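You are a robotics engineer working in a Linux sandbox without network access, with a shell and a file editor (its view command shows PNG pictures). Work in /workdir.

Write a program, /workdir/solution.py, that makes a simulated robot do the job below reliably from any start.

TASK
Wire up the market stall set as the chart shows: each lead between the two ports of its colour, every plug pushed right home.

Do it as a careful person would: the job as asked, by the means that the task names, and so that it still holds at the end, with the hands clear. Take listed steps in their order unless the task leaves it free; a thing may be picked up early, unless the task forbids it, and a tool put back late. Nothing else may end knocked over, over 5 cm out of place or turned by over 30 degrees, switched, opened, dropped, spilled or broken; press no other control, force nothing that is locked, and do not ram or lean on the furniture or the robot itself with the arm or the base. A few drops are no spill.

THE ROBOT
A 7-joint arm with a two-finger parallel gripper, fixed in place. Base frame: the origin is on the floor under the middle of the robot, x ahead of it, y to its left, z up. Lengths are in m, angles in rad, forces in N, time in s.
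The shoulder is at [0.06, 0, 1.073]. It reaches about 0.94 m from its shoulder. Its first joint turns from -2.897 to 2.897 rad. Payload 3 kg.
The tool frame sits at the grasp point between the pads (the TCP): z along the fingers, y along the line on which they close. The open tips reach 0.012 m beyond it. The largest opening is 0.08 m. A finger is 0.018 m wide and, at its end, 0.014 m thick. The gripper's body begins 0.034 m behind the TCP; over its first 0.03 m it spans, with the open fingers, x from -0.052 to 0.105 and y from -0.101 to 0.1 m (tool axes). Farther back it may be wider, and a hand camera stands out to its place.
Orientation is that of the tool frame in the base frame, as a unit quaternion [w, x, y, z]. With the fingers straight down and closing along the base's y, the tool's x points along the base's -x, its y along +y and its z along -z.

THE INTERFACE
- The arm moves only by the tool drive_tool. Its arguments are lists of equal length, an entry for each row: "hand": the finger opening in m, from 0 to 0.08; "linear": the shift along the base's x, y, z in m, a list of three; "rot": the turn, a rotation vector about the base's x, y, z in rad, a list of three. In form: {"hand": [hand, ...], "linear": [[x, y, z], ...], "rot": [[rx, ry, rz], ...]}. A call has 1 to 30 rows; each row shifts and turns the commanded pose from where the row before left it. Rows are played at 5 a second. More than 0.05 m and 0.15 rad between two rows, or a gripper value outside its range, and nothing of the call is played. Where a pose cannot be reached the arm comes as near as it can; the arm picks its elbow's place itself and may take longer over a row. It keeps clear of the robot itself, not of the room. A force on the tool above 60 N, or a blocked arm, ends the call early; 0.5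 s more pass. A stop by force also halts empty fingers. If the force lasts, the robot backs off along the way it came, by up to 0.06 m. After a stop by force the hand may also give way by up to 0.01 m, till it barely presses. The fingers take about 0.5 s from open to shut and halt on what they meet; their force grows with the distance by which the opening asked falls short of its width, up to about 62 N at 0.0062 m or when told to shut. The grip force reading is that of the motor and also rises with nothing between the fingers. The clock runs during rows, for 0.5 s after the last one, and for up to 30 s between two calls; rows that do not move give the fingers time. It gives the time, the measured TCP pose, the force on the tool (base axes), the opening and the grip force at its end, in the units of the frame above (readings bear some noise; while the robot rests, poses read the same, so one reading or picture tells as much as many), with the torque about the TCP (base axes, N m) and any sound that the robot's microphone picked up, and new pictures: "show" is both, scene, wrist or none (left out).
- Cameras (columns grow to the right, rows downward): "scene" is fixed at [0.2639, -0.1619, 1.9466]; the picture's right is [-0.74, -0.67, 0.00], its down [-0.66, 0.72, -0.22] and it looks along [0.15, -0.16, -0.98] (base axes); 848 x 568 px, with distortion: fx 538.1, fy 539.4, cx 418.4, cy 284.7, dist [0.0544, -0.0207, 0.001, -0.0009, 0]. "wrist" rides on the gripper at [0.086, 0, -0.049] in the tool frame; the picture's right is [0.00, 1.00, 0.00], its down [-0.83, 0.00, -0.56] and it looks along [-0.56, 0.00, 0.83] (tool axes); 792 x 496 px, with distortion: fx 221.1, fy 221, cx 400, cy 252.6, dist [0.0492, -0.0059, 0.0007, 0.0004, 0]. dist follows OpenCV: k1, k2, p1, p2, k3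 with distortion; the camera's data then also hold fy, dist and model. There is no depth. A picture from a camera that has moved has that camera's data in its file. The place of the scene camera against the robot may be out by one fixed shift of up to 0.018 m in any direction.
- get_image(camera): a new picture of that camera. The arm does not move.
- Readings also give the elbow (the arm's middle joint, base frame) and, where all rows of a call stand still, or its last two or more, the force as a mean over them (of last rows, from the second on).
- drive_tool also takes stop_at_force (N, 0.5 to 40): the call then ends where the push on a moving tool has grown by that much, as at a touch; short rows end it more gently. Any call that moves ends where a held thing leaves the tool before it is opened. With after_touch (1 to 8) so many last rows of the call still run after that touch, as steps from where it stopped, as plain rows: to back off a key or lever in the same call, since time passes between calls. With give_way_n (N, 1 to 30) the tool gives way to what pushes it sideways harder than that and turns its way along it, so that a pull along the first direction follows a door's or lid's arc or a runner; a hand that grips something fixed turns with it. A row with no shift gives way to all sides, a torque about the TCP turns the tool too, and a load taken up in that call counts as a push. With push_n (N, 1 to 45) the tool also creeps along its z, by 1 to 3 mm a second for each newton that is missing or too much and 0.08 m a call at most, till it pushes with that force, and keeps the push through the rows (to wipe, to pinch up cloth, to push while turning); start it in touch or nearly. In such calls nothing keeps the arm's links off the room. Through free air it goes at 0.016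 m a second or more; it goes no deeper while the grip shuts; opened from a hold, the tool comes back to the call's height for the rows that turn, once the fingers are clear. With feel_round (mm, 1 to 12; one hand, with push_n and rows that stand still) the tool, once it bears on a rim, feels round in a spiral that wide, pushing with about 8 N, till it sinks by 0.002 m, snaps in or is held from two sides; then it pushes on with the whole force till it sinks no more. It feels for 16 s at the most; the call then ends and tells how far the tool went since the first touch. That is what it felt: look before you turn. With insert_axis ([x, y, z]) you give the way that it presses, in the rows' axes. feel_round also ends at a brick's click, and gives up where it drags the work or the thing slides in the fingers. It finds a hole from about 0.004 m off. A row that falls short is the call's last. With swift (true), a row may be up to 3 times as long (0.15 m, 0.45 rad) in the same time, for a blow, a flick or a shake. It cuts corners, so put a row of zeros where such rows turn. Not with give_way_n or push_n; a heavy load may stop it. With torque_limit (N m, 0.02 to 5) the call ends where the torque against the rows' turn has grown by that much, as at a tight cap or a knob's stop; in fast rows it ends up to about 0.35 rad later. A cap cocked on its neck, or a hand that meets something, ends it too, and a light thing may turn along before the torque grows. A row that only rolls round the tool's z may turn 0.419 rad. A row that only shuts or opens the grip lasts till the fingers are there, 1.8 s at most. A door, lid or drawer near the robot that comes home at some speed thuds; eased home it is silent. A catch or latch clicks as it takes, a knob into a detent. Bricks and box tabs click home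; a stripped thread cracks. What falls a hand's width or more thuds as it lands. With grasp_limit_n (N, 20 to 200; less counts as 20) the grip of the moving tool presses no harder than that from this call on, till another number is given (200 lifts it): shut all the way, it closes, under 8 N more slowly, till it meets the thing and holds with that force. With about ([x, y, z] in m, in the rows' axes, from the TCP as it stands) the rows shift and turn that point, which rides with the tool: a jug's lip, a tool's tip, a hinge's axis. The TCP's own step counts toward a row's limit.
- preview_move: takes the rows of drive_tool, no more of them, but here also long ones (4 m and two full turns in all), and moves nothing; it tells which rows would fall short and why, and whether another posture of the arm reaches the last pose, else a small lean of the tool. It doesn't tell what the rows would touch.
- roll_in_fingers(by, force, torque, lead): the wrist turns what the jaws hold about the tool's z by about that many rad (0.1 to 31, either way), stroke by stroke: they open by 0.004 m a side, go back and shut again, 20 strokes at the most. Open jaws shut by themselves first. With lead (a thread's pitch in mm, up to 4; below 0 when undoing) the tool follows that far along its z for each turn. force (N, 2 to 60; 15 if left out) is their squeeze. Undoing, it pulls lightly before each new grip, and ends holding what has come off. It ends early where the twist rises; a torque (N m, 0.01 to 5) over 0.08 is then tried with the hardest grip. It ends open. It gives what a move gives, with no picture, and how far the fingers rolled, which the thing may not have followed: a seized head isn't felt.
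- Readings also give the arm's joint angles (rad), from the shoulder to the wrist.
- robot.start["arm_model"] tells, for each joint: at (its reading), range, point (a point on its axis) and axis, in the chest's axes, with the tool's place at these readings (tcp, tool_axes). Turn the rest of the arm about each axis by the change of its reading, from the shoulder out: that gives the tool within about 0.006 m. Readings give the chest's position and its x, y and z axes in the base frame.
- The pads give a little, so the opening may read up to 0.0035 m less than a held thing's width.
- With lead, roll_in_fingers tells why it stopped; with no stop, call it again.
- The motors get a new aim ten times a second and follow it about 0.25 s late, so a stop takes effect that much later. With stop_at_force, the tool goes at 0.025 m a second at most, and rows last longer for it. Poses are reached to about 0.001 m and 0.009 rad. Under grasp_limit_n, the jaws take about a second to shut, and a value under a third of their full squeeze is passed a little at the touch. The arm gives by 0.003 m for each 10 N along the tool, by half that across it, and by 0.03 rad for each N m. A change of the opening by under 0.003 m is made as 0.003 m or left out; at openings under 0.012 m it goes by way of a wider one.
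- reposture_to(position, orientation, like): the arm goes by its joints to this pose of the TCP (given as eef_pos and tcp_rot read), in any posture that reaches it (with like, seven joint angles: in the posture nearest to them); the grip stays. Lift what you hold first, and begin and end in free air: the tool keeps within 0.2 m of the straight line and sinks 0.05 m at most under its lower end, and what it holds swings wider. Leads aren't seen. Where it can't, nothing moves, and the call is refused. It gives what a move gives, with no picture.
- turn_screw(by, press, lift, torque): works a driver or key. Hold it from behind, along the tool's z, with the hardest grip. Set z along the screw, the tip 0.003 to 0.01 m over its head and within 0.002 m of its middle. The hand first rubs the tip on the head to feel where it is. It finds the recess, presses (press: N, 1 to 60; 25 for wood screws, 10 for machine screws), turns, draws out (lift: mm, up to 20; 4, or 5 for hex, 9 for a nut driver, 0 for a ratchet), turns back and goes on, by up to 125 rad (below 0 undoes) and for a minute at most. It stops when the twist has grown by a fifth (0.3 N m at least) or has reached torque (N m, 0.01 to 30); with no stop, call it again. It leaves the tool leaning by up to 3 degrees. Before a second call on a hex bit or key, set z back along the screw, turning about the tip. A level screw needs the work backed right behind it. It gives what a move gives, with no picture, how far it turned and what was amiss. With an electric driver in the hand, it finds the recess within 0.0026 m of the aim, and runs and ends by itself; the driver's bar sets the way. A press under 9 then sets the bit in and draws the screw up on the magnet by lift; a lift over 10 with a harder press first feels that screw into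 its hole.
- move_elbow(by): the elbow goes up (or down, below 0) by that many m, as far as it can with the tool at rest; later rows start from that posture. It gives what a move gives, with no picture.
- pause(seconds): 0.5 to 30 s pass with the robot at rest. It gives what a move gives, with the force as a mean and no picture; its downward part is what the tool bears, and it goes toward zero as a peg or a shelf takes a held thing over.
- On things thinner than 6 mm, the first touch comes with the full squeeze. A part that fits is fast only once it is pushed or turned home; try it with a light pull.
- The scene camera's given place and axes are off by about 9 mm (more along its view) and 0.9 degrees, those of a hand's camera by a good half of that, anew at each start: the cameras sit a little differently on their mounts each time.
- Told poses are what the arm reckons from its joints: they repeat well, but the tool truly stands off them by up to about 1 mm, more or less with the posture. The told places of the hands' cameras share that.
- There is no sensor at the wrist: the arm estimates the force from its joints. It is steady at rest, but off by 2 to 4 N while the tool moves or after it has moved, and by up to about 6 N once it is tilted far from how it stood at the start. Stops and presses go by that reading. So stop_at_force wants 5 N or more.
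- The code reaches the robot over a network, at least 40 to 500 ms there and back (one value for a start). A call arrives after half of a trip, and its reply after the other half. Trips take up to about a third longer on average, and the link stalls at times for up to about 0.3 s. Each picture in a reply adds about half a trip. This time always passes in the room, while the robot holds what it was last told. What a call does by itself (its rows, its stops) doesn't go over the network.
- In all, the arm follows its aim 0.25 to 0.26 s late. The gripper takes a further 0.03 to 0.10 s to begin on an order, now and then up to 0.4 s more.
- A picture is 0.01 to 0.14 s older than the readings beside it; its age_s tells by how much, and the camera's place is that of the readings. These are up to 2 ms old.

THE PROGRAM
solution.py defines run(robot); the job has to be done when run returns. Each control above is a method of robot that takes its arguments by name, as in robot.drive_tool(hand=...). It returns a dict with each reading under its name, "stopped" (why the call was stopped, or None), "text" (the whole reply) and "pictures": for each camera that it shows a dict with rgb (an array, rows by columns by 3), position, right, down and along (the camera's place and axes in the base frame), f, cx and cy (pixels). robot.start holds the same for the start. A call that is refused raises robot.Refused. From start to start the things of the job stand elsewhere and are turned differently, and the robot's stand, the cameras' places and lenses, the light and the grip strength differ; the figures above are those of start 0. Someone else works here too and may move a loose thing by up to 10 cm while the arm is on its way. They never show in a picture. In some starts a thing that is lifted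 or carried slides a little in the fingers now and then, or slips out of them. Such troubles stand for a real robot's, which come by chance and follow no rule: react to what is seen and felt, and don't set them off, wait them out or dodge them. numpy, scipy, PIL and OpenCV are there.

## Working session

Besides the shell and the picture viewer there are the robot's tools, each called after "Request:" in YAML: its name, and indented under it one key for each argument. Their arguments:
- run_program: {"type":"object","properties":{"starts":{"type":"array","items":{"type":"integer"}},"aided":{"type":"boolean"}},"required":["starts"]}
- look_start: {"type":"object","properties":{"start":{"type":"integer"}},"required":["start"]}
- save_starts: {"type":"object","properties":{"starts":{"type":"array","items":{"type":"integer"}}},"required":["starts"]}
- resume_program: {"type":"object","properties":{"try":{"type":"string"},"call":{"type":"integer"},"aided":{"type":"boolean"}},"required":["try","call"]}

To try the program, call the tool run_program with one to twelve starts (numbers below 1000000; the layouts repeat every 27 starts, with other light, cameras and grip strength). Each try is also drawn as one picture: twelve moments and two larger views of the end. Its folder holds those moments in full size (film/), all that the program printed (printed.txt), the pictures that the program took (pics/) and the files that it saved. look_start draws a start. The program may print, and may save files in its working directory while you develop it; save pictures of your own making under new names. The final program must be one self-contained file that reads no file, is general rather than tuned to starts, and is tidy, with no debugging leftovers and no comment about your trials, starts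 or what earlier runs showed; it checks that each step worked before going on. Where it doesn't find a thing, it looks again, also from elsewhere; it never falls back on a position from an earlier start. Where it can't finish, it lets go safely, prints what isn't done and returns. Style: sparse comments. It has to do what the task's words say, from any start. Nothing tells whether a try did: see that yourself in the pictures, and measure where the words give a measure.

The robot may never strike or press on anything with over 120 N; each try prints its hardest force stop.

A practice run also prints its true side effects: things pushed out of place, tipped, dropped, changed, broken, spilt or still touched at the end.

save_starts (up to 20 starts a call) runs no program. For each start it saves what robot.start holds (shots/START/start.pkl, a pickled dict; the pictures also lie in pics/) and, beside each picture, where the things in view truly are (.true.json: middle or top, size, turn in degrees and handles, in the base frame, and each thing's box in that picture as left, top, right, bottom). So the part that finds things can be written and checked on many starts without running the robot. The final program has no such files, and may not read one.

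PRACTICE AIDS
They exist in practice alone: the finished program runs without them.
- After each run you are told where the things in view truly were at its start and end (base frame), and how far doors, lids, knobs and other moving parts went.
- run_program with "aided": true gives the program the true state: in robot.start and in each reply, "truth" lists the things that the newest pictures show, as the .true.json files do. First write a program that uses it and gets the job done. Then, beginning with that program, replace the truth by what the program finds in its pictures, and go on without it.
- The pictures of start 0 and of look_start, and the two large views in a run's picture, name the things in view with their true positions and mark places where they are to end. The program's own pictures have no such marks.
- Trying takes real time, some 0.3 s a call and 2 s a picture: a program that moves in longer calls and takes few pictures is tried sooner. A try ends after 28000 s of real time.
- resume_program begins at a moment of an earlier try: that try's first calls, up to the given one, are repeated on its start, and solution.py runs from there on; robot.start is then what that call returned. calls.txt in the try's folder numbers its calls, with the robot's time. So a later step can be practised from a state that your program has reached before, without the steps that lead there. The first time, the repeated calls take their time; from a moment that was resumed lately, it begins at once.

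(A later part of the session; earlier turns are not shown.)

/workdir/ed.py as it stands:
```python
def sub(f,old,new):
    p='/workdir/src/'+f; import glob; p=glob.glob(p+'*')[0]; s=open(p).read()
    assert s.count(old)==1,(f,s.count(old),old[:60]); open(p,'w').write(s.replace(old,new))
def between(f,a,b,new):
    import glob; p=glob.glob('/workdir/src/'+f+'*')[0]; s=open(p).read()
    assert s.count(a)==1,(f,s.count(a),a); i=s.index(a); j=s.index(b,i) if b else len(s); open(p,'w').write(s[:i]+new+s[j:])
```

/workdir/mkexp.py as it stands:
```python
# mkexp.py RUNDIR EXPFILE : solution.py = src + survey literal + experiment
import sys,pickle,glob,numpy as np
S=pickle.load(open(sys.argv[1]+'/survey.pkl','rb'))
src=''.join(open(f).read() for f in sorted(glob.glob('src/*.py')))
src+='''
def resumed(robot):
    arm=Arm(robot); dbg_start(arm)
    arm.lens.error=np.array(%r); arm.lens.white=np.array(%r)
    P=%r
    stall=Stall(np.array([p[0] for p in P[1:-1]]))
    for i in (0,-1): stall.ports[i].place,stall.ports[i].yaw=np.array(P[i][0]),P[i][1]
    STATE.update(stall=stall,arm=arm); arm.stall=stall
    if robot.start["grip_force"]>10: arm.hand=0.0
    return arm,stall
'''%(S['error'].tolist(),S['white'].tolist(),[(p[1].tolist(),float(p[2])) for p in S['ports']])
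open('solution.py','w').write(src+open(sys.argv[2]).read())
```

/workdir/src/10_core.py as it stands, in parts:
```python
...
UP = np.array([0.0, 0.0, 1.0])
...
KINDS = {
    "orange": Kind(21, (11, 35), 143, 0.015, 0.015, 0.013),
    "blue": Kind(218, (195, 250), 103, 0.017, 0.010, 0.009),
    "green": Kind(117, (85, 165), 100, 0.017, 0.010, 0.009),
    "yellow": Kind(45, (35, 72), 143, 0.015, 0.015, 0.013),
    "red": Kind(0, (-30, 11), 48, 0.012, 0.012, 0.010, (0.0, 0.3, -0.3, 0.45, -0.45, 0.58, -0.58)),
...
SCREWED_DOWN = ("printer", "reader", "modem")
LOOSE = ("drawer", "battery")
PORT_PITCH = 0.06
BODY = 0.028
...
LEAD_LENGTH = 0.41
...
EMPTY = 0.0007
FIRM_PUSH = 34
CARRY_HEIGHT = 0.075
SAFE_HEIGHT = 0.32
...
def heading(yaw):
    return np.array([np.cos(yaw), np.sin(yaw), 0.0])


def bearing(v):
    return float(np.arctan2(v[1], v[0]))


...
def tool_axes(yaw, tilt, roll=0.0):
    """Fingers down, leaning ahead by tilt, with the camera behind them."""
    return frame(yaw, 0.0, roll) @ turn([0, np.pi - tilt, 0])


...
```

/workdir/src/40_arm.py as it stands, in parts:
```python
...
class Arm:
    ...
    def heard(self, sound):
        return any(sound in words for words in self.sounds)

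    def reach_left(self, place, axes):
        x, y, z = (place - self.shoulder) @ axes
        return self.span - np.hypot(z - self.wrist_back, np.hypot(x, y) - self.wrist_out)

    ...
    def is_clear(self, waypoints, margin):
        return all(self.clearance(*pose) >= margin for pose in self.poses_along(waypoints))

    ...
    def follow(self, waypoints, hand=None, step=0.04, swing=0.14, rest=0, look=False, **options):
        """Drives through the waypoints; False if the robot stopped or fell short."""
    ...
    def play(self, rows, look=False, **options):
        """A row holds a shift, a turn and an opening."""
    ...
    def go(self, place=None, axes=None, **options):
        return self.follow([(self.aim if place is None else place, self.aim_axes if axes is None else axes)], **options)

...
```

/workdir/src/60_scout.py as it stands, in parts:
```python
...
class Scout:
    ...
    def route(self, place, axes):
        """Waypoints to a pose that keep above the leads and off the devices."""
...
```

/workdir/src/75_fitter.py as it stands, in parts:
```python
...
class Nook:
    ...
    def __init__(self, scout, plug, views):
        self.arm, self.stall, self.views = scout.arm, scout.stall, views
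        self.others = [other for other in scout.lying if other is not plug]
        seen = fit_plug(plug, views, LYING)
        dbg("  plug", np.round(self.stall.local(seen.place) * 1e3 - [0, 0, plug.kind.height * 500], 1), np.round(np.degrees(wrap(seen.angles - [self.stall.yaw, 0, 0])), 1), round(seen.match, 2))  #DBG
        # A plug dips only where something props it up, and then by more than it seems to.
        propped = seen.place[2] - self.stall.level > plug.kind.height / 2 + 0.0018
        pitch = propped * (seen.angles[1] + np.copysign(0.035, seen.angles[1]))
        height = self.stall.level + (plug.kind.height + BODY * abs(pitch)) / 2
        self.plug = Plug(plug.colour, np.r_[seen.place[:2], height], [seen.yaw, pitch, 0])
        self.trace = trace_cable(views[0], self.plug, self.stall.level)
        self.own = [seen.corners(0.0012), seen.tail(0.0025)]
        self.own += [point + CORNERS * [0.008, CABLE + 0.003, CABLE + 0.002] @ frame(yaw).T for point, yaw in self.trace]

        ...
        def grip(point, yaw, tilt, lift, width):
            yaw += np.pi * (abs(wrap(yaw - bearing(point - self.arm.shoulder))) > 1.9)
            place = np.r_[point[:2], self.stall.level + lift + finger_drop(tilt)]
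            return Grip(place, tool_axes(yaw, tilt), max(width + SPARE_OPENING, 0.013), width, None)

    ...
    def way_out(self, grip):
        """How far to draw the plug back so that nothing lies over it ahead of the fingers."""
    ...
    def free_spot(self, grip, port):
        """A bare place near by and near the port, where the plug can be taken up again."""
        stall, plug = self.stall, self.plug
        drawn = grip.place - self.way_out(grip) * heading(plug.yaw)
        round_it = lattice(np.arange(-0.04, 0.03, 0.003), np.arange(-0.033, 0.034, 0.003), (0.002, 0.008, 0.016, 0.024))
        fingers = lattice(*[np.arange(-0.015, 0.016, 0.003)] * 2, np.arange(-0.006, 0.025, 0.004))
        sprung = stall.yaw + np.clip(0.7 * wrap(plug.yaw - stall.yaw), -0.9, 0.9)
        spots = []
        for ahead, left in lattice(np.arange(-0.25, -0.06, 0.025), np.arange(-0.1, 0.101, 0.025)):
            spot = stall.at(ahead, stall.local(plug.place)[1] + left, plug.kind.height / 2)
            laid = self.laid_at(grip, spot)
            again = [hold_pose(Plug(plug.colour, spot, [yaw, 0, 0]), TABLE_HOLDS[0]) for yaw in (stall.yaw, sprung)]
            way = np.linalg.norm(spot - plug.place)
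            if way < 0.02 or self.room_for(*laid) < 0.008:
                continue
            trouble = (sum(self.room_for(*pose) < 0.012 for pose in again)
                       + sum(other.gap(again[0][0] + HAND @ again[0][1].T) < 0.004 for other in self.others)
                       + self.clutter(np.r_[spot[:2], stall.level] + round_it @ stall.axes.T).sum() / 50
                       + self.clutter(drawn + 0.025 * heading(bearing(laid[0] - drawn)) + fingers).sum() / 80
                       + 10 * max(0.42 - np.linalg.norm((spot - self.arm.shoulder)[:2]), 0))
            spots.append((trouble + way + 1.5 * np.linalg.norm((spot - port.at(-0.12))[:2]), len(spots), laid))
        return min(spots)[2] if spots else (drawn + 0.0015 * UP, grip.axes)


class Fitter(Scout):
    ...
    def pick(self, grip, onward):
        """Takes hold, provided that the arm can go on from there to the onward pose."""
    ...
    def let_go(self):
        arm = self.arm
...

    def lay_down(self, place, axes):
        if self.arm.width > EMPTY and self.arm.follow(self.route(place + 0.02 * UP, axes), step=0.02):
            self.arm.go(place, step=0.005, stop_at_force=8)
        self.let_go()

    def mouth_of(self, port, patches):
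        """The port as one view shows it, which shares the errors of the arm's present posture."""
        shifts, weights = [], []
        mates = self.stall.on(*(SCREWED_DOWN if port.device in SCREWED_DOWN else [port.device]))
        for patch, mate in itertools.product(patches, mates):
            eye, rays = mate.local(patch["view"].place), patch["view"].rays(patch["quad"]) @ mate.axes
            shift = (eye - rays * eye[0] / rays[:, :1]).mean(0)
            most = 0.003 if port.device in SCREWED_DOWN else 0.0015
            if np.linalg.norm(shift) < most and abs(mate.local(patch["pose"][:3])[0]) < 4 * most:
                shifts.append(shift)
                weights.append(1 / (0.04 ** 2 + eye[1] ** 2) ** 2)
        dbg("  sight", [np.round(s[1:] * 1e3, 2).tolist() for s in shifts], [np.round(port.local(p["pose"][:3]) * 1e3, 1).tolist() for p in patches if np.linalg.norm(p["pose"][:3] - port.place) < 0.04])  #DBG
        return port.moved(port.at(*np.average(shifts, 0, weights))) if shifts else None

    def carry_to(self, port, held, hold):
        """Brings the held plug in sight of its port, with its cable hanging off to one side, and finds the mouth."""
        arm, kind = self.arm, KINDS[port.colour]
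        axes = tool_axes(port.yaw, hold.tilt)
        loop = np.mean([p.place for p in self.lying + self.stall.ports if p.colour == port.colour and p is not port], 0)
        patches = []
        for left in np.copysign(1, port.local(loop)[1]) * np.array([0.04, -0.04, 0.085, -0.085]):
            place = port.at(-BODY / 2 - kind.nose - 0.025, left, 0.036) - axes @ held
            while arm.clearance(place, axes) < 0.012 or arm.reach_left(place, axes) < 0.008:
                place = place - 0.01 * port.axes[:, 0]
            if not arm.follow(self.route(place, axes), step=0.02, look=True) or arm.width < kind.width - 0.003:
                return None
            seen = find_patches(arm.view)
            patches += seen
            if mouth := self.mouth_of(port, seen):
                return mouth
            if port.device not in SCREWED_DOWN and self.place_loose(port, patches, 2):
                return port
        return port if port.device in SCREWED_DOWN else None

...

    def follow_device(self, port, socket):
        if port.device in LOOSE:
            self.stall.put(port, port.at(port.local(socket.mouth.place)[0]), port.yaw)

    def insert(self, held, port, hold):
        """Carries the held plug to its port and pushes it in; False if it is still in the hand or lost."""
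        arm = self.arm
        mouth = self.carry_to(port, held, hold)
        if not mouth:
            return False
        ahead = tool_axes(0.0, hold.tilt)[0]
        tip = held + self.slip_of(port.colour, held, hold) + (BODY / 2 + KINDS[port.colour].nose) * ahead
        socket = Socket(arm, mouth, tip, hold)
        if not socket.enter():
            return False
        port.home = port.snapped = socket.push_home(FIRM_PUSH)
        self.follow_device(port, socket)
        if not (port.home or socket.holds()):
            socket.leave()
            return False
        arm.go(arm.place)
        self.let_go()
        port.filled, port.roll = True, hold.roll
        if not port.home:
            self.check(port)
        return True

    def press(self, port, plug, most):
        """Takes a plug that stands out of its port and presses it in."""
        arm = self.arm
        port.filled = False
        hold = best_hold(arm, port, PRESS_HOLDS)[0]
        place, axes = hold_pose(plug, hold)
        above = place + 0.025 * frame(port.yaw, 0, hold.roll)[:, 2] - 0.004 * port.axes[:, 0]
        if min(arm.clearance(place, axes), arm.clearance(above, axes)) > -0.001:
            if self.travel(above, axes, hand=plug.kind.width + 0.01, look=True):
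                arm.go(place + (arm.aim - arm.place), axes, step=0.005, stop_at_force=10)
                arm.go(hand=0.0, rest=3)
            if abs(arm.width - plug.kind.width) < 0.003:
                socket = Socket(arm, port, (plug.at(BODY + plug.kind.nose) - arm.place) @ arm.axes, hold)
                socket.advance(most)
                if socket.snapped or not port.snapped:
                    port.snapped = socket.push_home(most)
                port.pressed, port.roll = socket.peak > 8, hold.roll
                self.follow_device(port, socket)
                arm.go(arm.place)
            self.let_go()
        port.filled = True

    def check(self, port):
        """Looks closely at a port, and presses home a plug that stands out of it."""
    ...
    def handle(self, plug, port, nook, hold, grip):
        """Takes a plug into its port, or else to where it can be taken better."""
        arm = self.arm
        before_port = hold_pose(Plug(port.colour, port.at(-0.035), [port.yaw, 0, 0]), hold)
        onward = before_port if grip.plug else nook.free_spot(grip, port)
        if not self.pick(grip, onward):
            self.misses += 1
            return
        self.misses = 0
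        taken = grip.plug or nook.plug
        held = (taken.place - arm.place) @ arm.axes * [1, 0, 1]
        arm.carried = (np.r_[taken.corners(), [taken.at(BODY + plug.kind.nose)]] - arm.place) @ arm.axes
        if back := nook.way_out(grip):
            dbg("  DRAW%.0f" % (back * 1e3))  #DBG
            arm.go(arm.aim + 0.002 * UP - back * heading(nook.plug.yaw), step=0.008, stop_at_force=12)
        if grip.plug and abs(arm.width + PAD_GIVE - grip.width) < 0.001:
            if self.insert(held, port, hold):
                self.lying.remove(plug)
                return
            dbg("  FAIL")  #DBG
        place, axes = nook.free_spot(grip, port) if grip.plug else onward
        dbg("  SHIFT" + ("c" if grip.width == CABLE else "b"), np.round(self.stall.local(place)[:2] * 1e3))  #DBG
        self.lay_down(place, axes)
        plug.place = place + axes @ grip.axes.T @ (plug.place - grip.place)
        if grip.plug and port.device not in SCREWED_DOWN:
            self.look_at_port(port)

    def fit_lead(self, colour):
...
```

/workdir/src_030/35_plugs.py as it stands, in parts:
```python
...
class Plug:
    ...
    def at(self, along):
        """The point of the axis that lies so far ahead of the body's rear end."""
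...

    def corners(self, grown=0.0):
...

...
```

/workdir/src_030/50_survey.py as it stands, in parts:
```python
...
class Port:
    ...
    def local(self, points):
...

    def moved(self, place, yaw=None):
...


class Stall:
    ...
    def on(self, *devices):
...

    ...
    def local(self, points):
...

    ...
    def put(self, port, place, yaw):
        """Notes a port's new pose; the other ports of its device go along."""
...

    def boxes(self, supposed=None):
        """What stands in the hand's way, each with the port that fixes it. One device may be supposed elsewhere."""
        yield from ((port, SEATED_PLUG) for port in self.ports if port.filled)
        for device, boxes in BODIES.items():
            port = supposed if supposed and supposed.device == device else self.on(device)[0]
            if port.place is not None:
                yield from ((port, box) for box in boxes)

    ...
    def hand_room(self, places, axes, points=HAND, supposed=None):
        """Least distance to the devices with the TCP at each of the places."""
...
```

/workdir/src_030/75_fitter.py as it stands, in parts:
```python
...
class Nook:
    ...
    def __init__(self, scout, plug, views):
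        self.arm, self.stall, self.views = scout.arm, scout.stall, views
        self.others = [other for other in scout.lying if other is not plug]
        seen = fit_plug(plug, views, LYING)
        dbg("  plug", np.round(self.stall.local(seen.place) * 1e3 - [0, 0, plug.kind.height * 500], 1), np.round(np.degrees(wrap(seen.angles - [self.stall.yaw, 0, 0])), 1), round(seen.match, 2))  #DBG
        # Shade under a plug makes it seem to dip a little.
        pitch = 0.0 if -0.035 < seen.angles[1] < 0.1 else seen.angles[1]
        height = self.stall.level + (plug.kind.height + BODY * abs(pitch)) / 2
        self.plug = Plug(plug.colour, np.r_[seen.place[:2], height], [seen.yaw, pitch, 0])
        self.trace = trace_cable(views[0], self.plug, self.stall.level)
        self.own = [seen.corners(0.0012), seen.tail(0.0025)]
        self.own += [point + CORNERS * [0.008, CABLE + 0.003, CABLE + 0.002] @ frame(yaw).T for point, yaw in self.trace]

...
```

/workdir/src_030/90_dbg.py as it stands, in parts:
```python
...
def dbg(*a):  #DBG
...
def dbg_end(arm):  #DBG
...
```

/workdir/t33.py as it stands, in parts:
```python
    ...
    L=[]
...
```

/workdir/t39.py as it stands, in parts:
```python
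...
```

View /workdir/viz/a.png

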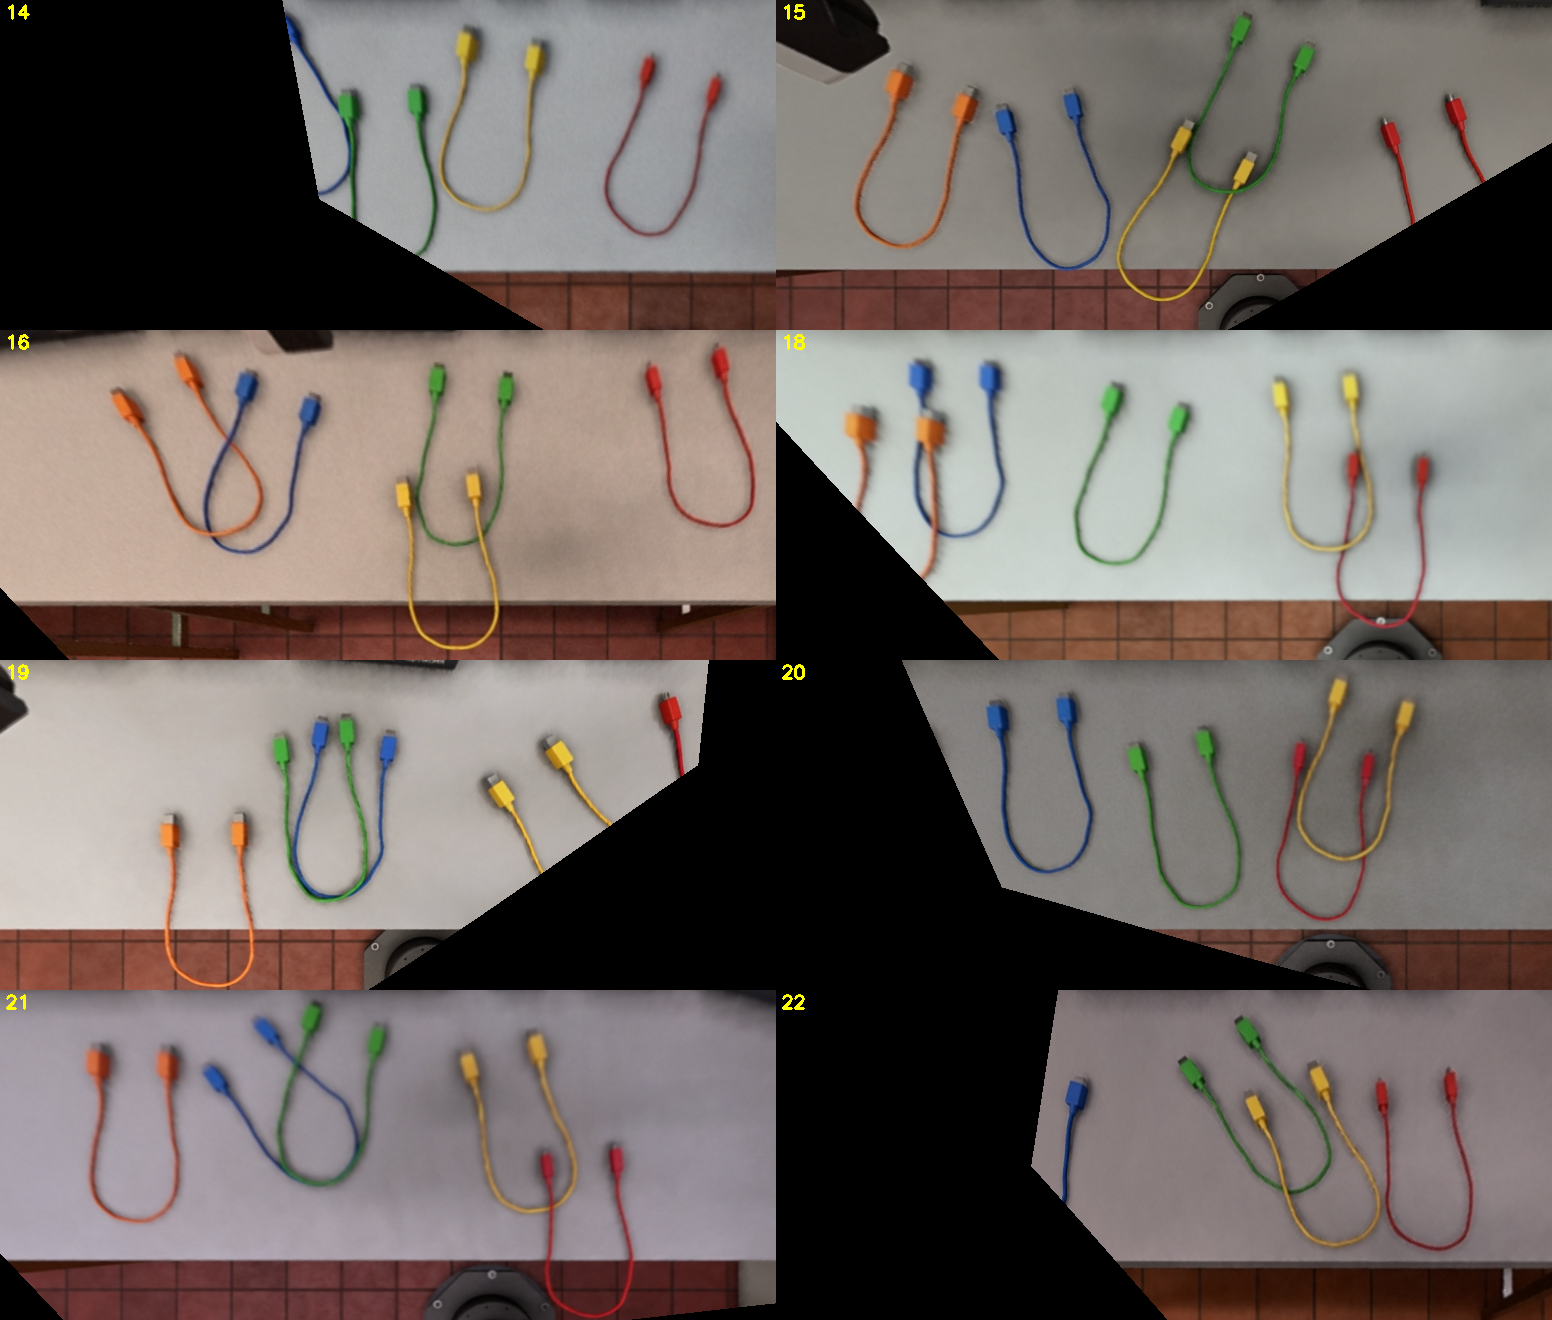

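```bash
cd /workdir && cat > src/70_socket.py <<'E'
# ---------------------------------------------------------------- pushing in

class Socket:
    """Works a held plug into a port. Depths are those of the plug's tip behind the port's face."""

    def __init__(self, arm, mouth, held_tip, hold):
        self.arm, self.mouth, self.held_tip, self.hold = arm, mouth, held_tip, hold
        self.nose, self.width = KINDS[mouth.colour].nose, arm.width
        self.slides = mouth.device not in SCREWED_DOWN
        self.usual_push = GENTLE_PUSH if self.slides else FIRM_PUSH
        self.trim, self.rest_force = np.zeros(3), np.clip(arm.force, -3, 3)
        self.depth, self.peak, self.slid = self.tip[0], 0.0, 0.0
        self.deepest = self.room_ahead()
        arm.sounds.clear()

    def room_ahead(self):
        """The depth up to which the hand keeps off the devices and within reach."""
        for depth in np.arange(0.0035, self.nose + 0.0155, 0.0005):
            place, axes = self.pose(min(depth, self.nose))
            if min(self.arm.stall.hand_room([place], axes), self.arm.reach_left(*self.pose(depth))) < 0.0005:
                break
        return depth - 0.0005

    def pose(self, depth, yaw=0.0, pitch=0.0):
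        axes = tool_axes(self.mouth.yaw + yaw, self.hold.tilt - pitch, self.hold.roll)
        return self.mouth.at(*(self.trim + [depth, 0, 0])) - axes @ self.held_tip, axes

    @property
    def tip(self):
        return self.mouth.local(self.arm.place + self.arm.axes @ self.held_tip)

    @property
    def load(self):
        """The hand's force on the port: inward, left and up."""
        return (self.rest_force - self.arm.force) @ self.mouth.axes

    @property
    def snapped(self):
        return self.arm.heard("snap")

    @property
    def past_home(self):
        return self.tip[0] > self.nose + (0.0005 if self.slides and not self.snapped else 0.003)

    def move(self, depth, yaw=0.0, pitch=0.0, step=0.003, **options):
        self.depth = min(depth, self.deepest)
        done = self.arm.go(*self.pose(self.depth, yaw, pitch), step=step, swing=0.025, **options)
        self.peak = max(self.peak, self.load[0] * (self.tip[0] > 0.002))
        dbg("      d=%.1f" % (depth * 1e3), np.round(self.tip * 1e3, 1), *np.round(self.load, 1), self.arm.reply.get("heard") or "")  #DBG
        return done and abs(self.arm.width - self.width) < 0.0015

    def give_way(self):
        self.trim[1:] -= 0.00012 * (self.load[1:] - np.clip(self.load[1:], -3, 3))

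    def line_up(self):
        for depth in np.arange(-0.016, -0.14, -0.015):
            way = [self.pose(depth), self.pose(-0.016), self.pose(-0.008)]
            if self.arm.is_clear(way, 0.001):
                return self.arm.follow(way, step=0.01, swing=0.1, stop_at_force=TAUT)
        return False

    def advance(self, most):
        """Pushes on in small steps, up to the next snap; the farther in the tip is, the harder it may push."""
        snapped = self.snapped
        while self.snapped == snapped and self.depth < self.deepest and not self.past_home:
            spare = np.clip(8 + 5000 * self.tip[0], 8, most) - self.load[0]
            inside = self.tip[0] > 0.003
            if inside:
                self.give_way()
            step = np.clip(0.0003 * spare, 0.0012, 0.0026) if inside else 0.0017
            if spare < 0 or not self.move(max(self.depth, 0) + step):
                break

    def enter(self):
        """Eases the tip past the rim and on; where it meets the rim, it tries a little to each side."""
        if not self.line_up():
            return False
        self.trim += 0.8 * np.clip([-0.008, 0, 0] - self.tip, -0.002, 0.002)
        for left, up in 0.002 * np.array([(0, 0), (0, 1), (0, -1), (1, 0), (-1, 0)]):
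            centred = self.trim.copy()
            self.trim += [0, left, up]
            if not self.move(-0.003):
                break
            self.trim += 0.7 * np.clip([-0.003, left, up] - self.tip, -0.001, 0.001)
            self.rest_force = np.clip(self.arm.force, -6, 6)
            self.advance(self.usual_push)
            if self.snapped or self.tip[0] > 0.003:
                return True
            self.move(-0.005)
            self.trim = centred
        self.leave()
        return False

    def leave(self):
        self.move(-0.025, step=0.005)

    def rock(self, most):
        for yaw, pitch in ((0, -0.07), (0, 0.06), (0.035, 0), (-0.035, 0), (0, 0)):
            if self.snapped or self.past_home or self.load[0] < 8:
                break
            self.give_way()
            self.move(self.depth + 0.0002 * np.clip(most - self.load[0], 0, 10), yaw, pitch)

    def catch_up(self):
        """Notes how far the device has slid with the plug."""
        slid = self.tip[0] - self.nose + 0.004 * (not self.snapped)
        self.mouth = self.mouth.moved(self.mouth.at(slid))
        self.arm.stall.shift(self.mouth.device, slid * self.mouth.axes[:, 0])
        self.depth, self.slid, self.deepest = self.tip[0], self.slid + slid, self.room_ahead()

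    def jab(self, stroke):
        """A device that slides off under a steady push is too slow to get away from a short, quick one."""
        arm, inward = self.arm, self.mouth.axes[:, 0]
        self.catch_up()
        place, axes = self.pose(self.nose + 0.008)
        if arm.stall.hand_room([place], axes, supposed=self.mouth.moved(None)) < 0:
            return False
        self.move(self.depth - 0.005, step=0.008)
        dbg("  JAB")  #DBG
        return arm.play(np.round([[*(way * inward), 0, 0, 0, arm.hand] for way in (stroke, 0.011 - stroke)], 4))

    def push_home(self, most):
        """Pushes till the plug snaps in, rocking it a little if it binds, and then on to its stop."""
        for push in sorted({self.usual_push, most}):
            if not self.snapped:
                self.advance(push)
                self.rock(push)
        if self.slides and self.past_home:
            for stroke in (0.02, 0.024, 0.028):
                if self.snapped or not self.jab(stroke):
                    break
            self.catch_up()
            if self.snapped:
                self.move(self.depth - self.slid - 0.004, stop_at_force=TAUT + 4)
                self.catch_up()
        if self.snapped:
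            rocks = (-0.07, 0.03, 0) if self.peak > 18 else ()
            self.advance(min(self.peak + 10, 1.3 * self.usual_push))
            for pitch in rocks:
                self.move(self.depth, pitch=pitch)
        return self.snapped

    def holds(self):
        """Whether the socket keeps the plug from following the hand to either side."""
        depth, places = self.tip[0] - 0.001, []
        for side in (0.0015, -0.003, 0.0015):
            self.trim[1] += side
            self.move(depth)
            places.append(self.tip[1])
        return places[0] - places[1] < 0.0018


E
cat > e.py <<'E'
from ed import *
sub('10','''LOOSE = ("drawer", "battery")
''','')
sub('10','''FIRM_PUSH = 34
''','''GENTLE_PUSH = 12
FIRM_PUSH = 34
TAUT = 11
''')
sub('50','''    def boxes(''','''    def shift(self, device, way):
        for port in self.on(device):
            port.place = port.place + way

    def boxes(''')
between('75','''    def follow_device(''','''    def insert(''','')
sub('75','''        self.follow_device(port, socket)
        if not''','''        if not''')
sub('75','''                self.follow_device(port, socket)
''','')
sub('75','''                socket.advance(most)
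                if socket.snapped''','''                socket.advance(socket.usual_push)
                if socket.snapped''')
between('75','''        # A plug dips only''','''        height =''','''        # Shade under a plug makes it seem to dip a little.
        rise = seen.place[2] - self.stall.level - plug.kind.height / 2
        pitch = seen.angles[1] * (rise > 0.001 and not -0.035 < seen.angles[1] < 0.09)
''')
between('75','''    def lay_down(''','''    def mouth_of(''','''    def lay_down(self, place, axes):
        """If a cable goes taut on the way, the plug is put down short of the place."""
        arm = self.arm
        if arm.width > EMPTY:
            if not arm.follow(self.route(place + 0.02 * UP, axes), step=0.02, stop_at_force=TAUT):
                place = np.r_[(arm.place + 0.02 * heading(bearing(arm.force)))[:2], place[2]]
            arm.go(place, step=0.005, stop_at_force=8)
        self.let_go()

''')
sub('75','''            if not arm.follow(self.route(place, axes), step=0.02, look=True) or arm.width < kind.width - 0.003:
                return None
''','''            arrived = arm.follow(self.route(place, axes), step=0.02, look=True, stop_at_force=TAUT)
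            if not arrived or arm.width < kind.width - 0.003:
                return None
''')
between('75','''        if not self.pick(grip, onward):''','''        if grip.plug and abs(''','''        self.misses += 1
        if not self.pick(grip, onward):
            return
        taken = grip.plug or nook.plug
        held = (taken.place - arm.place) @ arm.axes * [1, 0, 1]
        arm.carried = (np.r_[taken.corners(), [taken.at(BODY + plug.kind.nose)]] - arm.place) @ arm.axes
        if back := nook.way_out(grip):
            dbg("  DRAW%.0f" % (back * 1e3))  #DBG
            if not arm.go(arm.aim + 0.002 * UP - back * heading(nook.plug.yaw), step=0.008, stop_at_force=TAUT):
                arm.go(arm.aim + 0.015 * heading(nook.plug.yaw), step=0.005)
                self.let_go()
                return
        self.misses = 0
''')
sub('75','''                       + 10 * max(0.42 - np.linalg.norm((spot - self.arm.shoulder)[:2]), 0))
''','''                       + 10 * max(0.42 - np.linalg.norm((spot - self.arm.shoulder)[:2]), 0)
                       + 100 * sum(max(np.linalg.norm(spot - end) - 0.72 * LEAD_LENGTH, 0) for end in fast_ends))
''')
sub('75','''        spots = []
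''','''        fast_ends = [mate.at(-BODY) for mate in stall.ports if mate.colour == plug.colour and mate.filled]
        spots = []
''')
E
python e.py; python t38.py 02 03 04 | head -2; python - <<'E'
import pickle,numpy as np
R=pickle.load(open('pitch.pkl','rb')); t,p,z=np.array([r[:3] for r in R],float).T
def score(est,name):
    e=np.abs(np.abs(est)-np.abs(t)); print(name,'>3:',(e>3).sum(),'>5:',(e>5).sum(),'>8:',(e>8).sum(),'rms %.2f'%np.sqrt((e**2).mean()))
for a in (4,4.6,5.15,5.7):
  for b in (-9,1,1.4): score(p*((z>b)&~((p>-2)&(p<a))),(a,b))
print(np.array([t,p,z]).T[p<-2])
E
cat > exp10.py <<'E'
def run(robot):
    arm,stall=resumed(robot); f=Fitter(arm,stall)
    p=stall.ports[5]; stall.put(p,stall.at(0.015,0.023,0.0415),stall.yaw+np.radians(3))
    p.filled=True
    try:
        dbg("== yellow 0"); f.check(p); f.fit_lead("green")
    finally: dbg_end(arm)
E
python mkexp.py runs/041_start1020 exp10.py; grep "#4[12] " runs/041_start1020/dbg.txt | cut -c1-40; grep " 8[78]\.. s" runs/041_start1020/calls.txt
```

```text
342 27
now >3: 28 >5: 16 >8: 5 rms 2.22
(4, -9) >3: 43 >5: 15 >8: 4 rms 2.33
(4, 1) >3: 20 >5: 9 >8: 2 rms 1.74
(4, 1.4) >3: 20 >5: 7 >8: 2 rms 1.71
(4.6, -9) >3: 31 >5: 15 >8: 4 rms 2.20
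(4.6, 1) >3: 18 >5: 9 >8: 2 rms 1.71
(4.6, 1.4) >3: 19 >5: 7 >8: 2 rms 1.70
(5.15, -9) >3: 28 >5: 14 >8: 4 rms 2.14
(5.15, 1) >3: 19 >5: 9 >8: 2 rms 1.72
(5.15, 1.4) >3: 18 >5: 7 >8: 2 rms 1.68
(5.7, -9) >3: 27 >5: 13 >8: 4 rms 2.13
(5.7, 1) >3: 18 >5: 8 >8: 2 rms 1.70
(5.7, 1.4) >3: 19 >5: 8 >8: 2 rms 1.71
[[  5.   -2.2   1.5]
 [  0.  -13.4  -0.7]
 [  2.   -7.4  -0.2]
 [  0.   -4.8   0.7]
 [  1.   -4.9   0. ]
 [  0.   -5.8   0.1]
 [  0.   -6.8  -0.5]
 [  1.   -4.9  -0.3]]
   #41 t=87.0 [0.6635 0.0347 0.7807] err
   #42 t=90.2 [0.6536 0.0368 0.8279] err
42 87.0 s drive_tool
```

```bash
cd /workdir && python - <<'E'
from ed import *
sub('75','(rise > 0.001 and not -0.035 < seen.angles[1] < 0.09)','(rise > 0.0014 and not -0.035 < seen.angles[1] < 0.08)')
E
python mkexp.py runs/041_start1020 exp10.py; python -c "import solution"
```

```text
(no output)
```

Request:
resume_program:
  try: "041_start1020"
  call: 43
  aided: true

```text
start 1020: the program ran to its end; ended at 211 s after 66 calls; force stops 0; side effects: none; picture: runs/042_start1020/film.png
truly, at the start (base frame, m): orange lead middle [0.534, 0.43, 0.736]; orange plug middle [0.66, 0.447, 0.741], turned -102.0 degrees; orange plug middle [0.642, 0.362, 0.741], turned -102.0 degrees; blue lead middle [0.537, 0.213, 0.736]; blue plug middle [0.615, 0.308, 0.739], turned -64.0 degrees; blue plug middle [0.662, 0.235, 0.739], turned -58.0 degrees; green lead middle [0.539, 0.189, 0.738]; green plug middle [0.667, 0.178, 0.74], turned -119.0 degrees; green plug middle [0.625, 0.103, 0.739], turned -113.0 degrees; yellow lead middle [0.455, -0.057, 0.736]; yellow plug middle [0.571, -0.004, 0.741], turned -85.0 degrees; yellow plug middle [0.578, -0.09, 0.741], turned -85.0 degrees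; red lead middle [0.311, -0.109, 0.733]; red plug middle [0.433, -0.076, 0.74], turned -94.0 degrees; red plug middle [0.425, -0.161, 0.74], turned -95.0 degrees
truly, at the end (base frame, m): orange lead middle [0.534, 0.43, 0.736]; orange plug middle [0.66, 0.447, 0.741], turned -102.0 degrees; orange plug middle [0.642, 0.362, 0.741], turned -102.0 degrees; blue lead middle [0.537, 0.213, 0.736]; blue plug middle [0.615, 0.308, 0.739], turned -64.0 degrees; blue plug middle [0.662, 0.235, 0.739], turned -58.0 degrees; green lead middle [0.573, 0.025, 0.755]; green plug middle [0.715, 0.084, 0.774], turned -97.0 degrees; green plug middle [0.649, -0.084, 0.774], turned -101.0 degrees; yellow lead middle [0.528, 0.002, 0.736]; yellow plug middle [0.688, 0.023, 0.741], turned -93.0 degrees; yellow plug middle [0.588, -0.098, 0.741], turned -111.0 degrees; red lead middle [0.332, -0.077, 0.735]; red plug middle [0.468, -0.003, 0.74], turned -78.0 degrees; red plug middle [0.425, -0.162, 0.74], turned -97.0 degrees; stall till middle [0.821, 0.076, 0.863], turned -94.0 degrees
```

```bash
cd /workdir && python sum.py 042_start1020; python t39.py 042
```

```text
#1 y0 Sy6.0 7.7:5 9.6:4 12.4:6 14.0:6 4.4:2 JAB 3.5:1 JAB Sy11.4(m0.05 1.00)
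#19 g0...>6 (-71,80|-12,2)  h(2.3 m1.0) 0.9:-2 2.5:2 3.2:5 5.0:9 7.1:11 9.7:9* 10.0:18 10.0:22
#40 g0.>4 (-40,148|40,2)  h(2.5 m0.9) -0.5:6 0.8:8 2.9:6 4.4:8 5.9:7 7.6:9 9.1:7 10.3:7 JAB 9.1:7 11.9:8 14.5:6 END ----g-g--- 210.9 65
042_start1020
   stall till #0(99,83,130|3) #8(102,84,130|4) #11(110,85,130|6) #13(118,89,130|7) #51(122,90,130|7) #53(125,89,130|7) #57(131,90,130|7) #58(121,88,130|7) #61(126,89,130|7)
```

```bash
cd /workdir && sed -n '/#9 /,/#17 /p;/#54 /,/#64 /p' runs/042_start1020/dbg.txt | cut -c1-190
```

```text
   #9 t=105.6 [0.6681 0.03   0.7781] err [-2.  -0.5 -0.6] F [-5.1 -0.5  1.1] w 0.0143 34.0   
      d=15.9 [14.  -0.8 -0.4] 6.4 1.0 0.8 
   #10 t=106.7 [0.6636 0.0307 0.7782] err [ 0.3 -0.7 -0.5] F [-1.   0.2  1. ] w 0.0143 34.2   
      d=4.0 [ 4.4 -0.6 -0.5] 2.4 -0.3 0.9 
  JAB
   #12 t=108.9 [0.6696 0.0307 0.7786] err [-0.4  0.2 -0.1] F [ 0.1 -0.2  3.3] w 0.0143 33.8   
      d=4.0 [3.5 0.2 0.1] 1.3 -0.0 -1.4 
  JAB
   #14 t=111.0 [0.6802 0.029  0.777 ] err [-0.1  0.  -0.2] F [1.4 1.1 1.8] w 0.0143 34.0   
   #15 t=112.5 [0.6801 0.029  0.777 ] err [-0.2  0.  -0.2] F [1.98 0.82 1.25] w 0.0232 0.0   
   #16 t=113.9 [0.6658 0.0299 0.8211] err [-0.6 -0.9 -0.3] F [-1.1  1.8  2. ] w 0.0232 0.1   
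   #17 t=116.5 [0.6515 0.0955 0.875 ] err [-0.1 -0.3  0.1] F [2.73 0.28 0.2 ] w 0.0605 0.0 P  
   #54 t=198.0 [0.6999 0.0859 0.7848] err [-1.9 -0.   0.7] F [-5.6  0.7  5.1] w 0.0161 34.3   
      d=10.9 [ 9.1 -0.3  0.7] 6.9 1.6 -0.3 
   #55 t=198.9 [0.7011 0.0857 0.7847] err [-2.3 -0.   0.6] F [-5.4  1.   5.2] w 0.0161 33.7   
      d=12.5 [10.3 -0.4  0.6] 6.8 1.3 -0.4 
   #56 t=200.1 [0.6961 0.0857 0.7843] err [-0.2 -0.9  0.2] F [2.3 3.1 0.8] w 0.0161 34.2   
      d=-0.0 [ 0.  -0.9  0.1] -0.6 -1.8 4.0 
  JAB
   #58 t=202.8 [0.6976 0.0854 0.7846] err [ 1.6 -1.3  0.5] F [6.9 1.5 0.8] w 0.0161 34.0   
      d=-3.7 [-1.8 -1.2  0.6] -5.3 -0.8 4.0 
   #59 t=204.0 [0.6977 0.0854 0.7847] err [-2.7 -0.7  0.7] F [-5.8  1.1  4.3] w 0.0161 33.5   
      d=11.6 [ 9.1 -1.1  0.6] 7.2 1.3 0.5 
   #60 t=204.9 [0.7006 0.0858 0.7848] err [-2.3  0.   0.8] F [-6.3  3.1  4.9] w 0.0161 34.1   
      d=14.1 [11.9 -0.3  0.7] 8.0 -0.7 -0.1 
   #61 t=205.9 [0.7032 0.0858 0.7848] err [-2.   0.3  0.8] F [-4.8  0.7  4.7] w 0.0161 33.6   
      d=16.4 [14.5  0.   0.7] 6.2 1.5 0.1 
   #62 t=206.8 [0.7032 0.0857 0.7848] err [ 0.  -0.1  0. ] F [0.7 3.  1.5] w 0.0161 33.9   
   #63 t=208.3 [0.7033 0.0852 0.7847] err [ 0.1 -0.6 -0.1] F [0.36 1.74 1.08] w 0.0251 0.1   
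   #64 t=210.9 [0.6925 0.0866 0.8316] err [-0.3 -0.6 -0.3] F [ 1.5  1.2 -0.5] w 0.0251 0.0   
```

```bash
cd /workdir && grep " 202.8 s" runs/042_start1020/calls.txt; cat > solution.py <<'E'
import numpy as np
def run(robot):
    y=np.radians(-5); a=np.array([np.cos(y),np.sin(y),0])
    p0=np.array(robot.start['eef_pos']); o=[]
    def go(rows,d=a):
        n=len(rows); r=robot.drive_tool(hand=[0.0]*n,linear=np.round(np.outer(rows,d)*1e-3,4).tolist(),rot=[[0,0,0]]*n)
        f=np.array(r['wrist_force']); p=(np.array(r['eef_pos'])-p0)*1e3
        t=r['truth']; t=[x for v in t.values() for x in v] if isinstance(t,dict) else t
        dd=[((np.array(x['centre'])-p0)@a*1e3,x['foot_top_z']) for x in t if 'till' in x['name']]
        o.append('%.0f:F%.0f,%.0f%s'%(p@a,f@a,f[2],r.get('heard',''))); return dd[:1]
    robot.get_image(camera='wrist')
    for k in range(11): go([-2,-2])
    o.append(str(go([0])))
    for k in range(8): go([2,1])
    o.append(str(go([0])))
    for k in range(2): go([-1,-1],np.array([0,0,1]))
    for k in range(5): go([2,1])
    print(*o)
E
```

```text
103 202.8 s drive_tool
```

Request:
resume_program:
  try: "042_start1020"
  call: 103
  aided: true

```text
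start 1020: the program ran to its end; ended at 235 s after 29 calls; force stops 0; side effects: stall green lead a is still touched; picture: runs/043_start1020/film.png
truly, at the start (base frame, m): orange lead middle [0.534, 0.43, 0.736]; orange plug middle [0.66, 0.447, 0.741], turned -102.0 degrees; orange plug middle [0.642, 0.362, 0.741], turned -102.0 degrees; blue lead middle [0.537, 0.213, 0.736]; blue plug middle [0.615, 0.308, 0.739], turned -64.0 degrees; blue plug middle [0.662, 0.235, 0.739], turned -58.0 degrees; green lead middle [0.539, 0.189, 0.738]; green plug middle [0.667, 0.178, 0.74], turned -119.0 degrees; green plug middle [0.625, 0.103, 0.739], turned -113.0 degrees; yellow lead middle [0.455, -0.057, 0.736]; yellow plug middle [0.571, -0.004, 0.741], turned -85.0 degrees; yellow plug middle [0.578, -0.09, 0.741], turned -85.0 degrees; red lead middle [0.311, -0.109, 0.733]; red plug middle [0.433, -0.076, 0.74], turned -94.0 degrees; red plug middle [0.425, -0.161, 0.74], turned -95.0 degrees
truly, at the end (base frame, m): orange lead middle [0.534, 0.43, 0.736]; orange plug middle [0.66, 0.447, 0.741], turned -102.0 degrees; orange plug middle [0.642, 0.362, 0.741], turned -102.0 degrees; blue lead middle [0.537, 0.213, 0.736]; blue plug middle [0.615, 0.308, 0.739], turned -64.0 degrees; blue plug middle [0.662, 0.235, 0.739], turned -58.0 degrees; green lead middle [0.565, 0.023, 0.753]; green plug middle [0.701, 0.087, 0.773], turned -97.0 degrees; green plug middle [0.649, -0.085, 0.774], turned -101.0 degrees; yellow lead middle [0.511, 0.008, 0.736]; yellow plug middle [0.651, 0.022, 0.741], turned -102.0 degrees; yellow plug middle [0.59, -0.099, 0.741], turned -117.0 degrees; red lead middle [0.332, -0.077, 0.735]; red plug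 middle [0.468, -0.002, 0.74], turned -78.0 degrees; red plug middle [0.425, -0.162, 0.74], turned -97.0 degrees; stall till middle [0.806, 0.077, 0.863], turned -95.0 degrees
-4:F8,-1 -8:F8,1 -12:F8,2 -17:F5,1 -19:F7,1 -24:F6,1 -28:F9,1 -32:F7,2 -36:F8,2 -40:F9,3 -44:F6,1 -44:F6,2 [(np.float64(74.41443433206922), [0.734, 0.992])] -44:F-2,2 -43:F-4,4 -40:F-8,4 -36:F-3,3 -34:F-5,2 -31:F-7,5 -27:F-7,4 -25:F-7,3 -25:F-6,3 [(np.float64(93.51644508130771), [0.734, 0.992])] -25:F-8,5 -25:F-9,9 -22:F-6,10 -19:F-6,10 -16:F-8,10 -13:F-9,12 -9:F-6,11
```

```bash
cd /workdir && cat > solution.py <<'E'
import numpy as np
from scipy.spatial.transform import Rotation
def run(robot):
    w,x,y,z=robot.start['tcp_rot']; ax=Rotation.from_quat([x,y,z,w]).as_matrix(); a=np.cross(ax[:,1],[0,0,1])
    o=[]; c0=[]
    def go(rows,d=a):
        n=len(rows); r=robot.drive_tool(hand=[0.0]*n,linear=np.round(np.outer(rows,d)*1e-3,4).tolist(),rot=[[0,0,0]]*n)
        f=np.array(r['wrist_force'])
        t=r['truth']; t=[x for v in t.values() for x in v] if isinstance(t,dict) else t
        c0.extend([np.array(x['centre'])@a*1e3 for x in t if 'till' in x['name']][:1])
        o.append('%.0f:F%.0f%s'%(c0[-1]-c0[0],-f@a,r.get('heard','')))
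    robot.get_image(camera='wrist'); go([0])
    for k in range(14): go([2])
    print(*o)
E
grep -B1 "snap *$" runs/041_start1013/dbg.txt | head -2 | cut -c1-60; python - <<'E'
import re
for l in open('runs/041_start1013/dbg.txt'):
    if m:=re.match(r'   #(\d+) t=(\S+)',l): t=m.group(2)
    if l.startswith('      d=') and 'snap' in l: break
print([c for c in open('runs/041_start1013/calls.txt') if ' %s s'%t in c])
E
```

```text
   #31 t=76.1 [0.4297 0.5888 0.7971] err [-3.8 -2.2  0.6] F 
      d=12.9 [8.6 0.3 0.4] 11.8 0.5 -3.5 snap
['32 76.1 s drive_tool\n']
```

Request:
resume_program:
  try: "041_start1013"
  call: 32
  aided: true

```text
start 1013: the program ran to its end; ended at 90 s after 16 calls; force stops 0; side effects: stall blue lead b is still touched; picture: runs/044_start1013/film.png
truly, at the start (base frame, m): orange lead middle [0.101, 0.742, 0.748]; orange plug middle [0.187, 0.836, 0.752], turned -62.0 degrees; orange plug middle [0.227, 0.76, 0.752], turned -62.0 degrees; blue lead middle [0.291, 0.537, 0.747]; blue plug middle [0.308, 0.659, 0.75], turned -23.0 degrees; blue plug middle [0.387, 0.624, 0.75], turned -23.0 degrees; green lead middle [0.281, 0.398, 0.747]; green plug middle [0.347, 0.505, 0.75], turned -52.0 degrees; green plug middle [0.4, 0.437, 0.75], turned -52.0 degrees; yellow lead middle [0.4, 0.335, 0.748]; yellow plug middle [0.493, 0.422, 0.752], turned -67.0 degrees; yellow plug middle [0.527, 0.343, 0.752], turned -67.0 degrees; red lead middle [0.493, 0.145, 0.748]; red plug middle [0.594, 0.221, 0.751], turned -73.0 degrees; red plug middle [0.619, 0.138, 0.751], turned -73.0 degrees
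truly, at the end (base frame, m): orange lead middle [0.101, 0.742, 0.748]; orange plug middle [0.187, 0.836, 0.752], turned -62.0 degrees; orange plug middle [0.227, 0.76, 0.752], turned -62.0 degrees; blue lead middle [0.317, 0.544, 0.757]; blue plug middle [0.308, 0.659, 0.75], turned -23.0 degrees; blue plug middle [0.456, 0.613, 0.784], turned -58.0 degrees; green lead middle [0.281, 0.398, 0.747]; green plug middle [0.347, 0.505, 0.75], turned -52.0 degrees; green plug middle [0.4, 0.437, 0.75], turned -52.0 degrees; yellow lead middle [0.4, 0.335, 0.748]; yellow plug middle [0.493, 0.422, 0.752], turned -67.0 degrees; yellow plug middle [0.527, 0.343, 0.752], turned -67.0 degrees; red lead middle [0.493, 0.145, 0.748]; red plug middle [0.594, 0.221, 0.751], turned -73.0 degrees; red plug middle [0.619, 0.138, 0.751], turned -73.0 degrees; stall till middle [0.577, 0.615, 0.874], turned -60.0 degrees
0:F14 0:F21 0:F27 1:F28 1:F30 3:F31 4:F35 7:F25 9:F25 10:F26 12:F24 13:F26 15:F26 17:F24 19:F23
```

```bash
cd /workdir && cat > e.py <<'E'
from ed import *
sub('70','''(0.0005 if self.slides and not self.snapped else 0.003)''','''(0.0005 if self.slides and self.load[0] > 10 else 0.003)''')
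between('70','''    def rock(''','''    def catch_up(''','''    def rock(self, most, angle):
        for yaw, pitch in angle * np.array([(0, -1), (0, 0.85), (0.5, 0), (-0.5, 0), (0, 0)]):
            if self.snapped or self.past_home or self.load[0] < 8:
                break
            self.give_way()
            self.move(self.depth + 0.0002 * np.clip(most - self.load[0], 0, 10), yaw, pitch)

''')
between('70','''    def jab(''','''        if self.snapped:
            rocks''','''    def jab(self):
        """A device that slides off under a steady push is too slow to get away from a short, quick one."""
        arm, inward = self.arm, self.mouth.axes[:, 0]
        place, axes = self.pose(self.nose + 0.011)
        if arm.stall.hand_room([place], axes, supposed=self.mouth.moved(None)) > 0:
            self.move(self.depth - 0.005, step=0.008)
            dbg("  JAB")  #DBG
            arm.play(np.round([[*(way * inward), 0, 0, 0, arm.hand] for way in (0.028, -0.012, 0, 0.002, 0.002)], 4))
            self.catch_up()

    def push_home(self, most):
        """Pushes till the plug snaps in, rocking it a little if it binds, and then on to its stop."""
        for push, angle in ((self.usual_push, 0.07), (1.4 * self.usual_push, 0.11), (most, 0.07)):
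            if not self.snapped:
                self.advance(min(push, most))
                self.rock(min(push, most), angle)
        if self.slides and self.past_home and not self.snapped:
            self.catch_up()
            self.jab()
            if self.snapped:
                # The plug now holds well enough to draw the device back.
                self.move(self.depth - self.slid - 0.004, stop_at_force=TAUT + 4)
                self.catch_up()
''')
E
python e.py; python mkexp.py runs/041_start1020 exp10.py; python -c "import solution"
```

```text
(no output)
```

Request:
resume_program:
  try: "041_start1020"
  call: 43
  aided: true

```text
start 1020: the program ran to its end; ended at 213 s after 66 calls; force stops 0; side effects: none; picture: runs/045_start1020/film.png
truly, at the start (base frame, m): orange lead middle [0.534, 0.43, 0.736]; orange plug middle [0.66, 0.447, 0.741], turned -102.0 degrees; orange plug middle [0.642, 0.362, 0.741], turned -102.0 degrees; blue lead middle [0.537, 0.213, 0.736]; blue plug middle [0.615, 0.308, 0.739], turned -64.0 degrees; blue plug middle [0.662, 0.235, 0.739], turned -58.0 degrees; green lead middle [0.539, 0.189, 0.738]; green plug middle [0.667, 0.178, 0.74], turned -119.0 degrees; green plug middle [0.625, 0.103, 0.739], turned -113.0 degrees; yellow lead middle [0.455, -0.057, 0.736]; yellow plug middle [0.571, -0.004, 0.741], turned -85.0 degrees; yellow plug middle [0.578, -0.09, 0.741], turned -85.0 degrees; red lead middle [0.311, -0.109, 0.733]; red plug middle [0.433, -0.076, 0.74], turned -94.0 degrees; red plug middle [0.425, -0.161, 0.74], turned -95.0 degrees
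truly, at the end (base frame, m): orange lead middle [0.534, 0.43, 0.736]; orange plug middle [0.66, 0.447, 0.741], turned -102.0 degrees; orange plug middle [0.642, 0.362, 0.741], turned -102.0 degrees; blue lead middle [0.537, 0.213, 0.736]; blue plug middle [0.615, 0.308, 0.739], turned -64.0 degrees; blue plug middle [0.662, 0.235, 0.739], turned -58.0 degrees; green lead middle [0.575, 0.026, 0.755]; green plug middle [0.718, 0.084, 0.774], turned -96.0 degrees; green plug middle [0.649, -0.084, 0.774], turned -101.0 degrees; yellow lead middle [0.528, 0.003, 0.736]; yellow plug middle [0.686, 0.025, 0.741], turned -93.0 degrees; yellow plug middle [0.588, -0.098, 0.741], turned -112.0 degrees; red lead middle [0.332, -0.077, 0.735]; red plug middle [0.469, -0.004, 0.74], turned -77.0 degrees; red plug middle [0.425, -0.162, 0.74], turned -97.0 degrees; stall till middle [0.824, 0.076, 0.863], turned -94.0 degrees
```

```bash
cd /workdir && python sum.py 045_start1020; python t39.py 045; python t33.py 045
```

```text
#1 y0 Sy6.0 8.0:4 9.8:5 11.8:6 13.9:7 15.6:6 16.9:5 3.2:2 JAB Sy5.6(m0.00 1.00)
#19 g0...>6 (-71,80|-12,3)  h(2.0 m1.0) 1.5:1 2.3:3 3.3:5 4.9:10 5.4:14 9.2:10* 10.1:19 10.0:22 10.1:26
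#41 g0.>4 (-40,148|41,2)  h(2.1 m0.9) -0.5:6 2.1:7 4.2:5 5.8:7 7.7:5 9.5:6 11.2:7 13.6:5 JAB 10.0:5 12.7:5 END ----g-g--- 212.9 65
045_start1020
   stall till #0(99,83,130|3) #9(103,84,130|4) #13(121,90,130|8) #51(125,90,130|8) #53(129,91,130|8) #56(135,91,130|8) #58(144,92,130|8) #59(125,89,130|7) #61(129,90,130|7)
045_start1020 o0: nan o1: nan b2: nan b3: nan g4: 1.6 y5: 5.8 g6:-0.7 y7: nan r8: nan r9: nan
```

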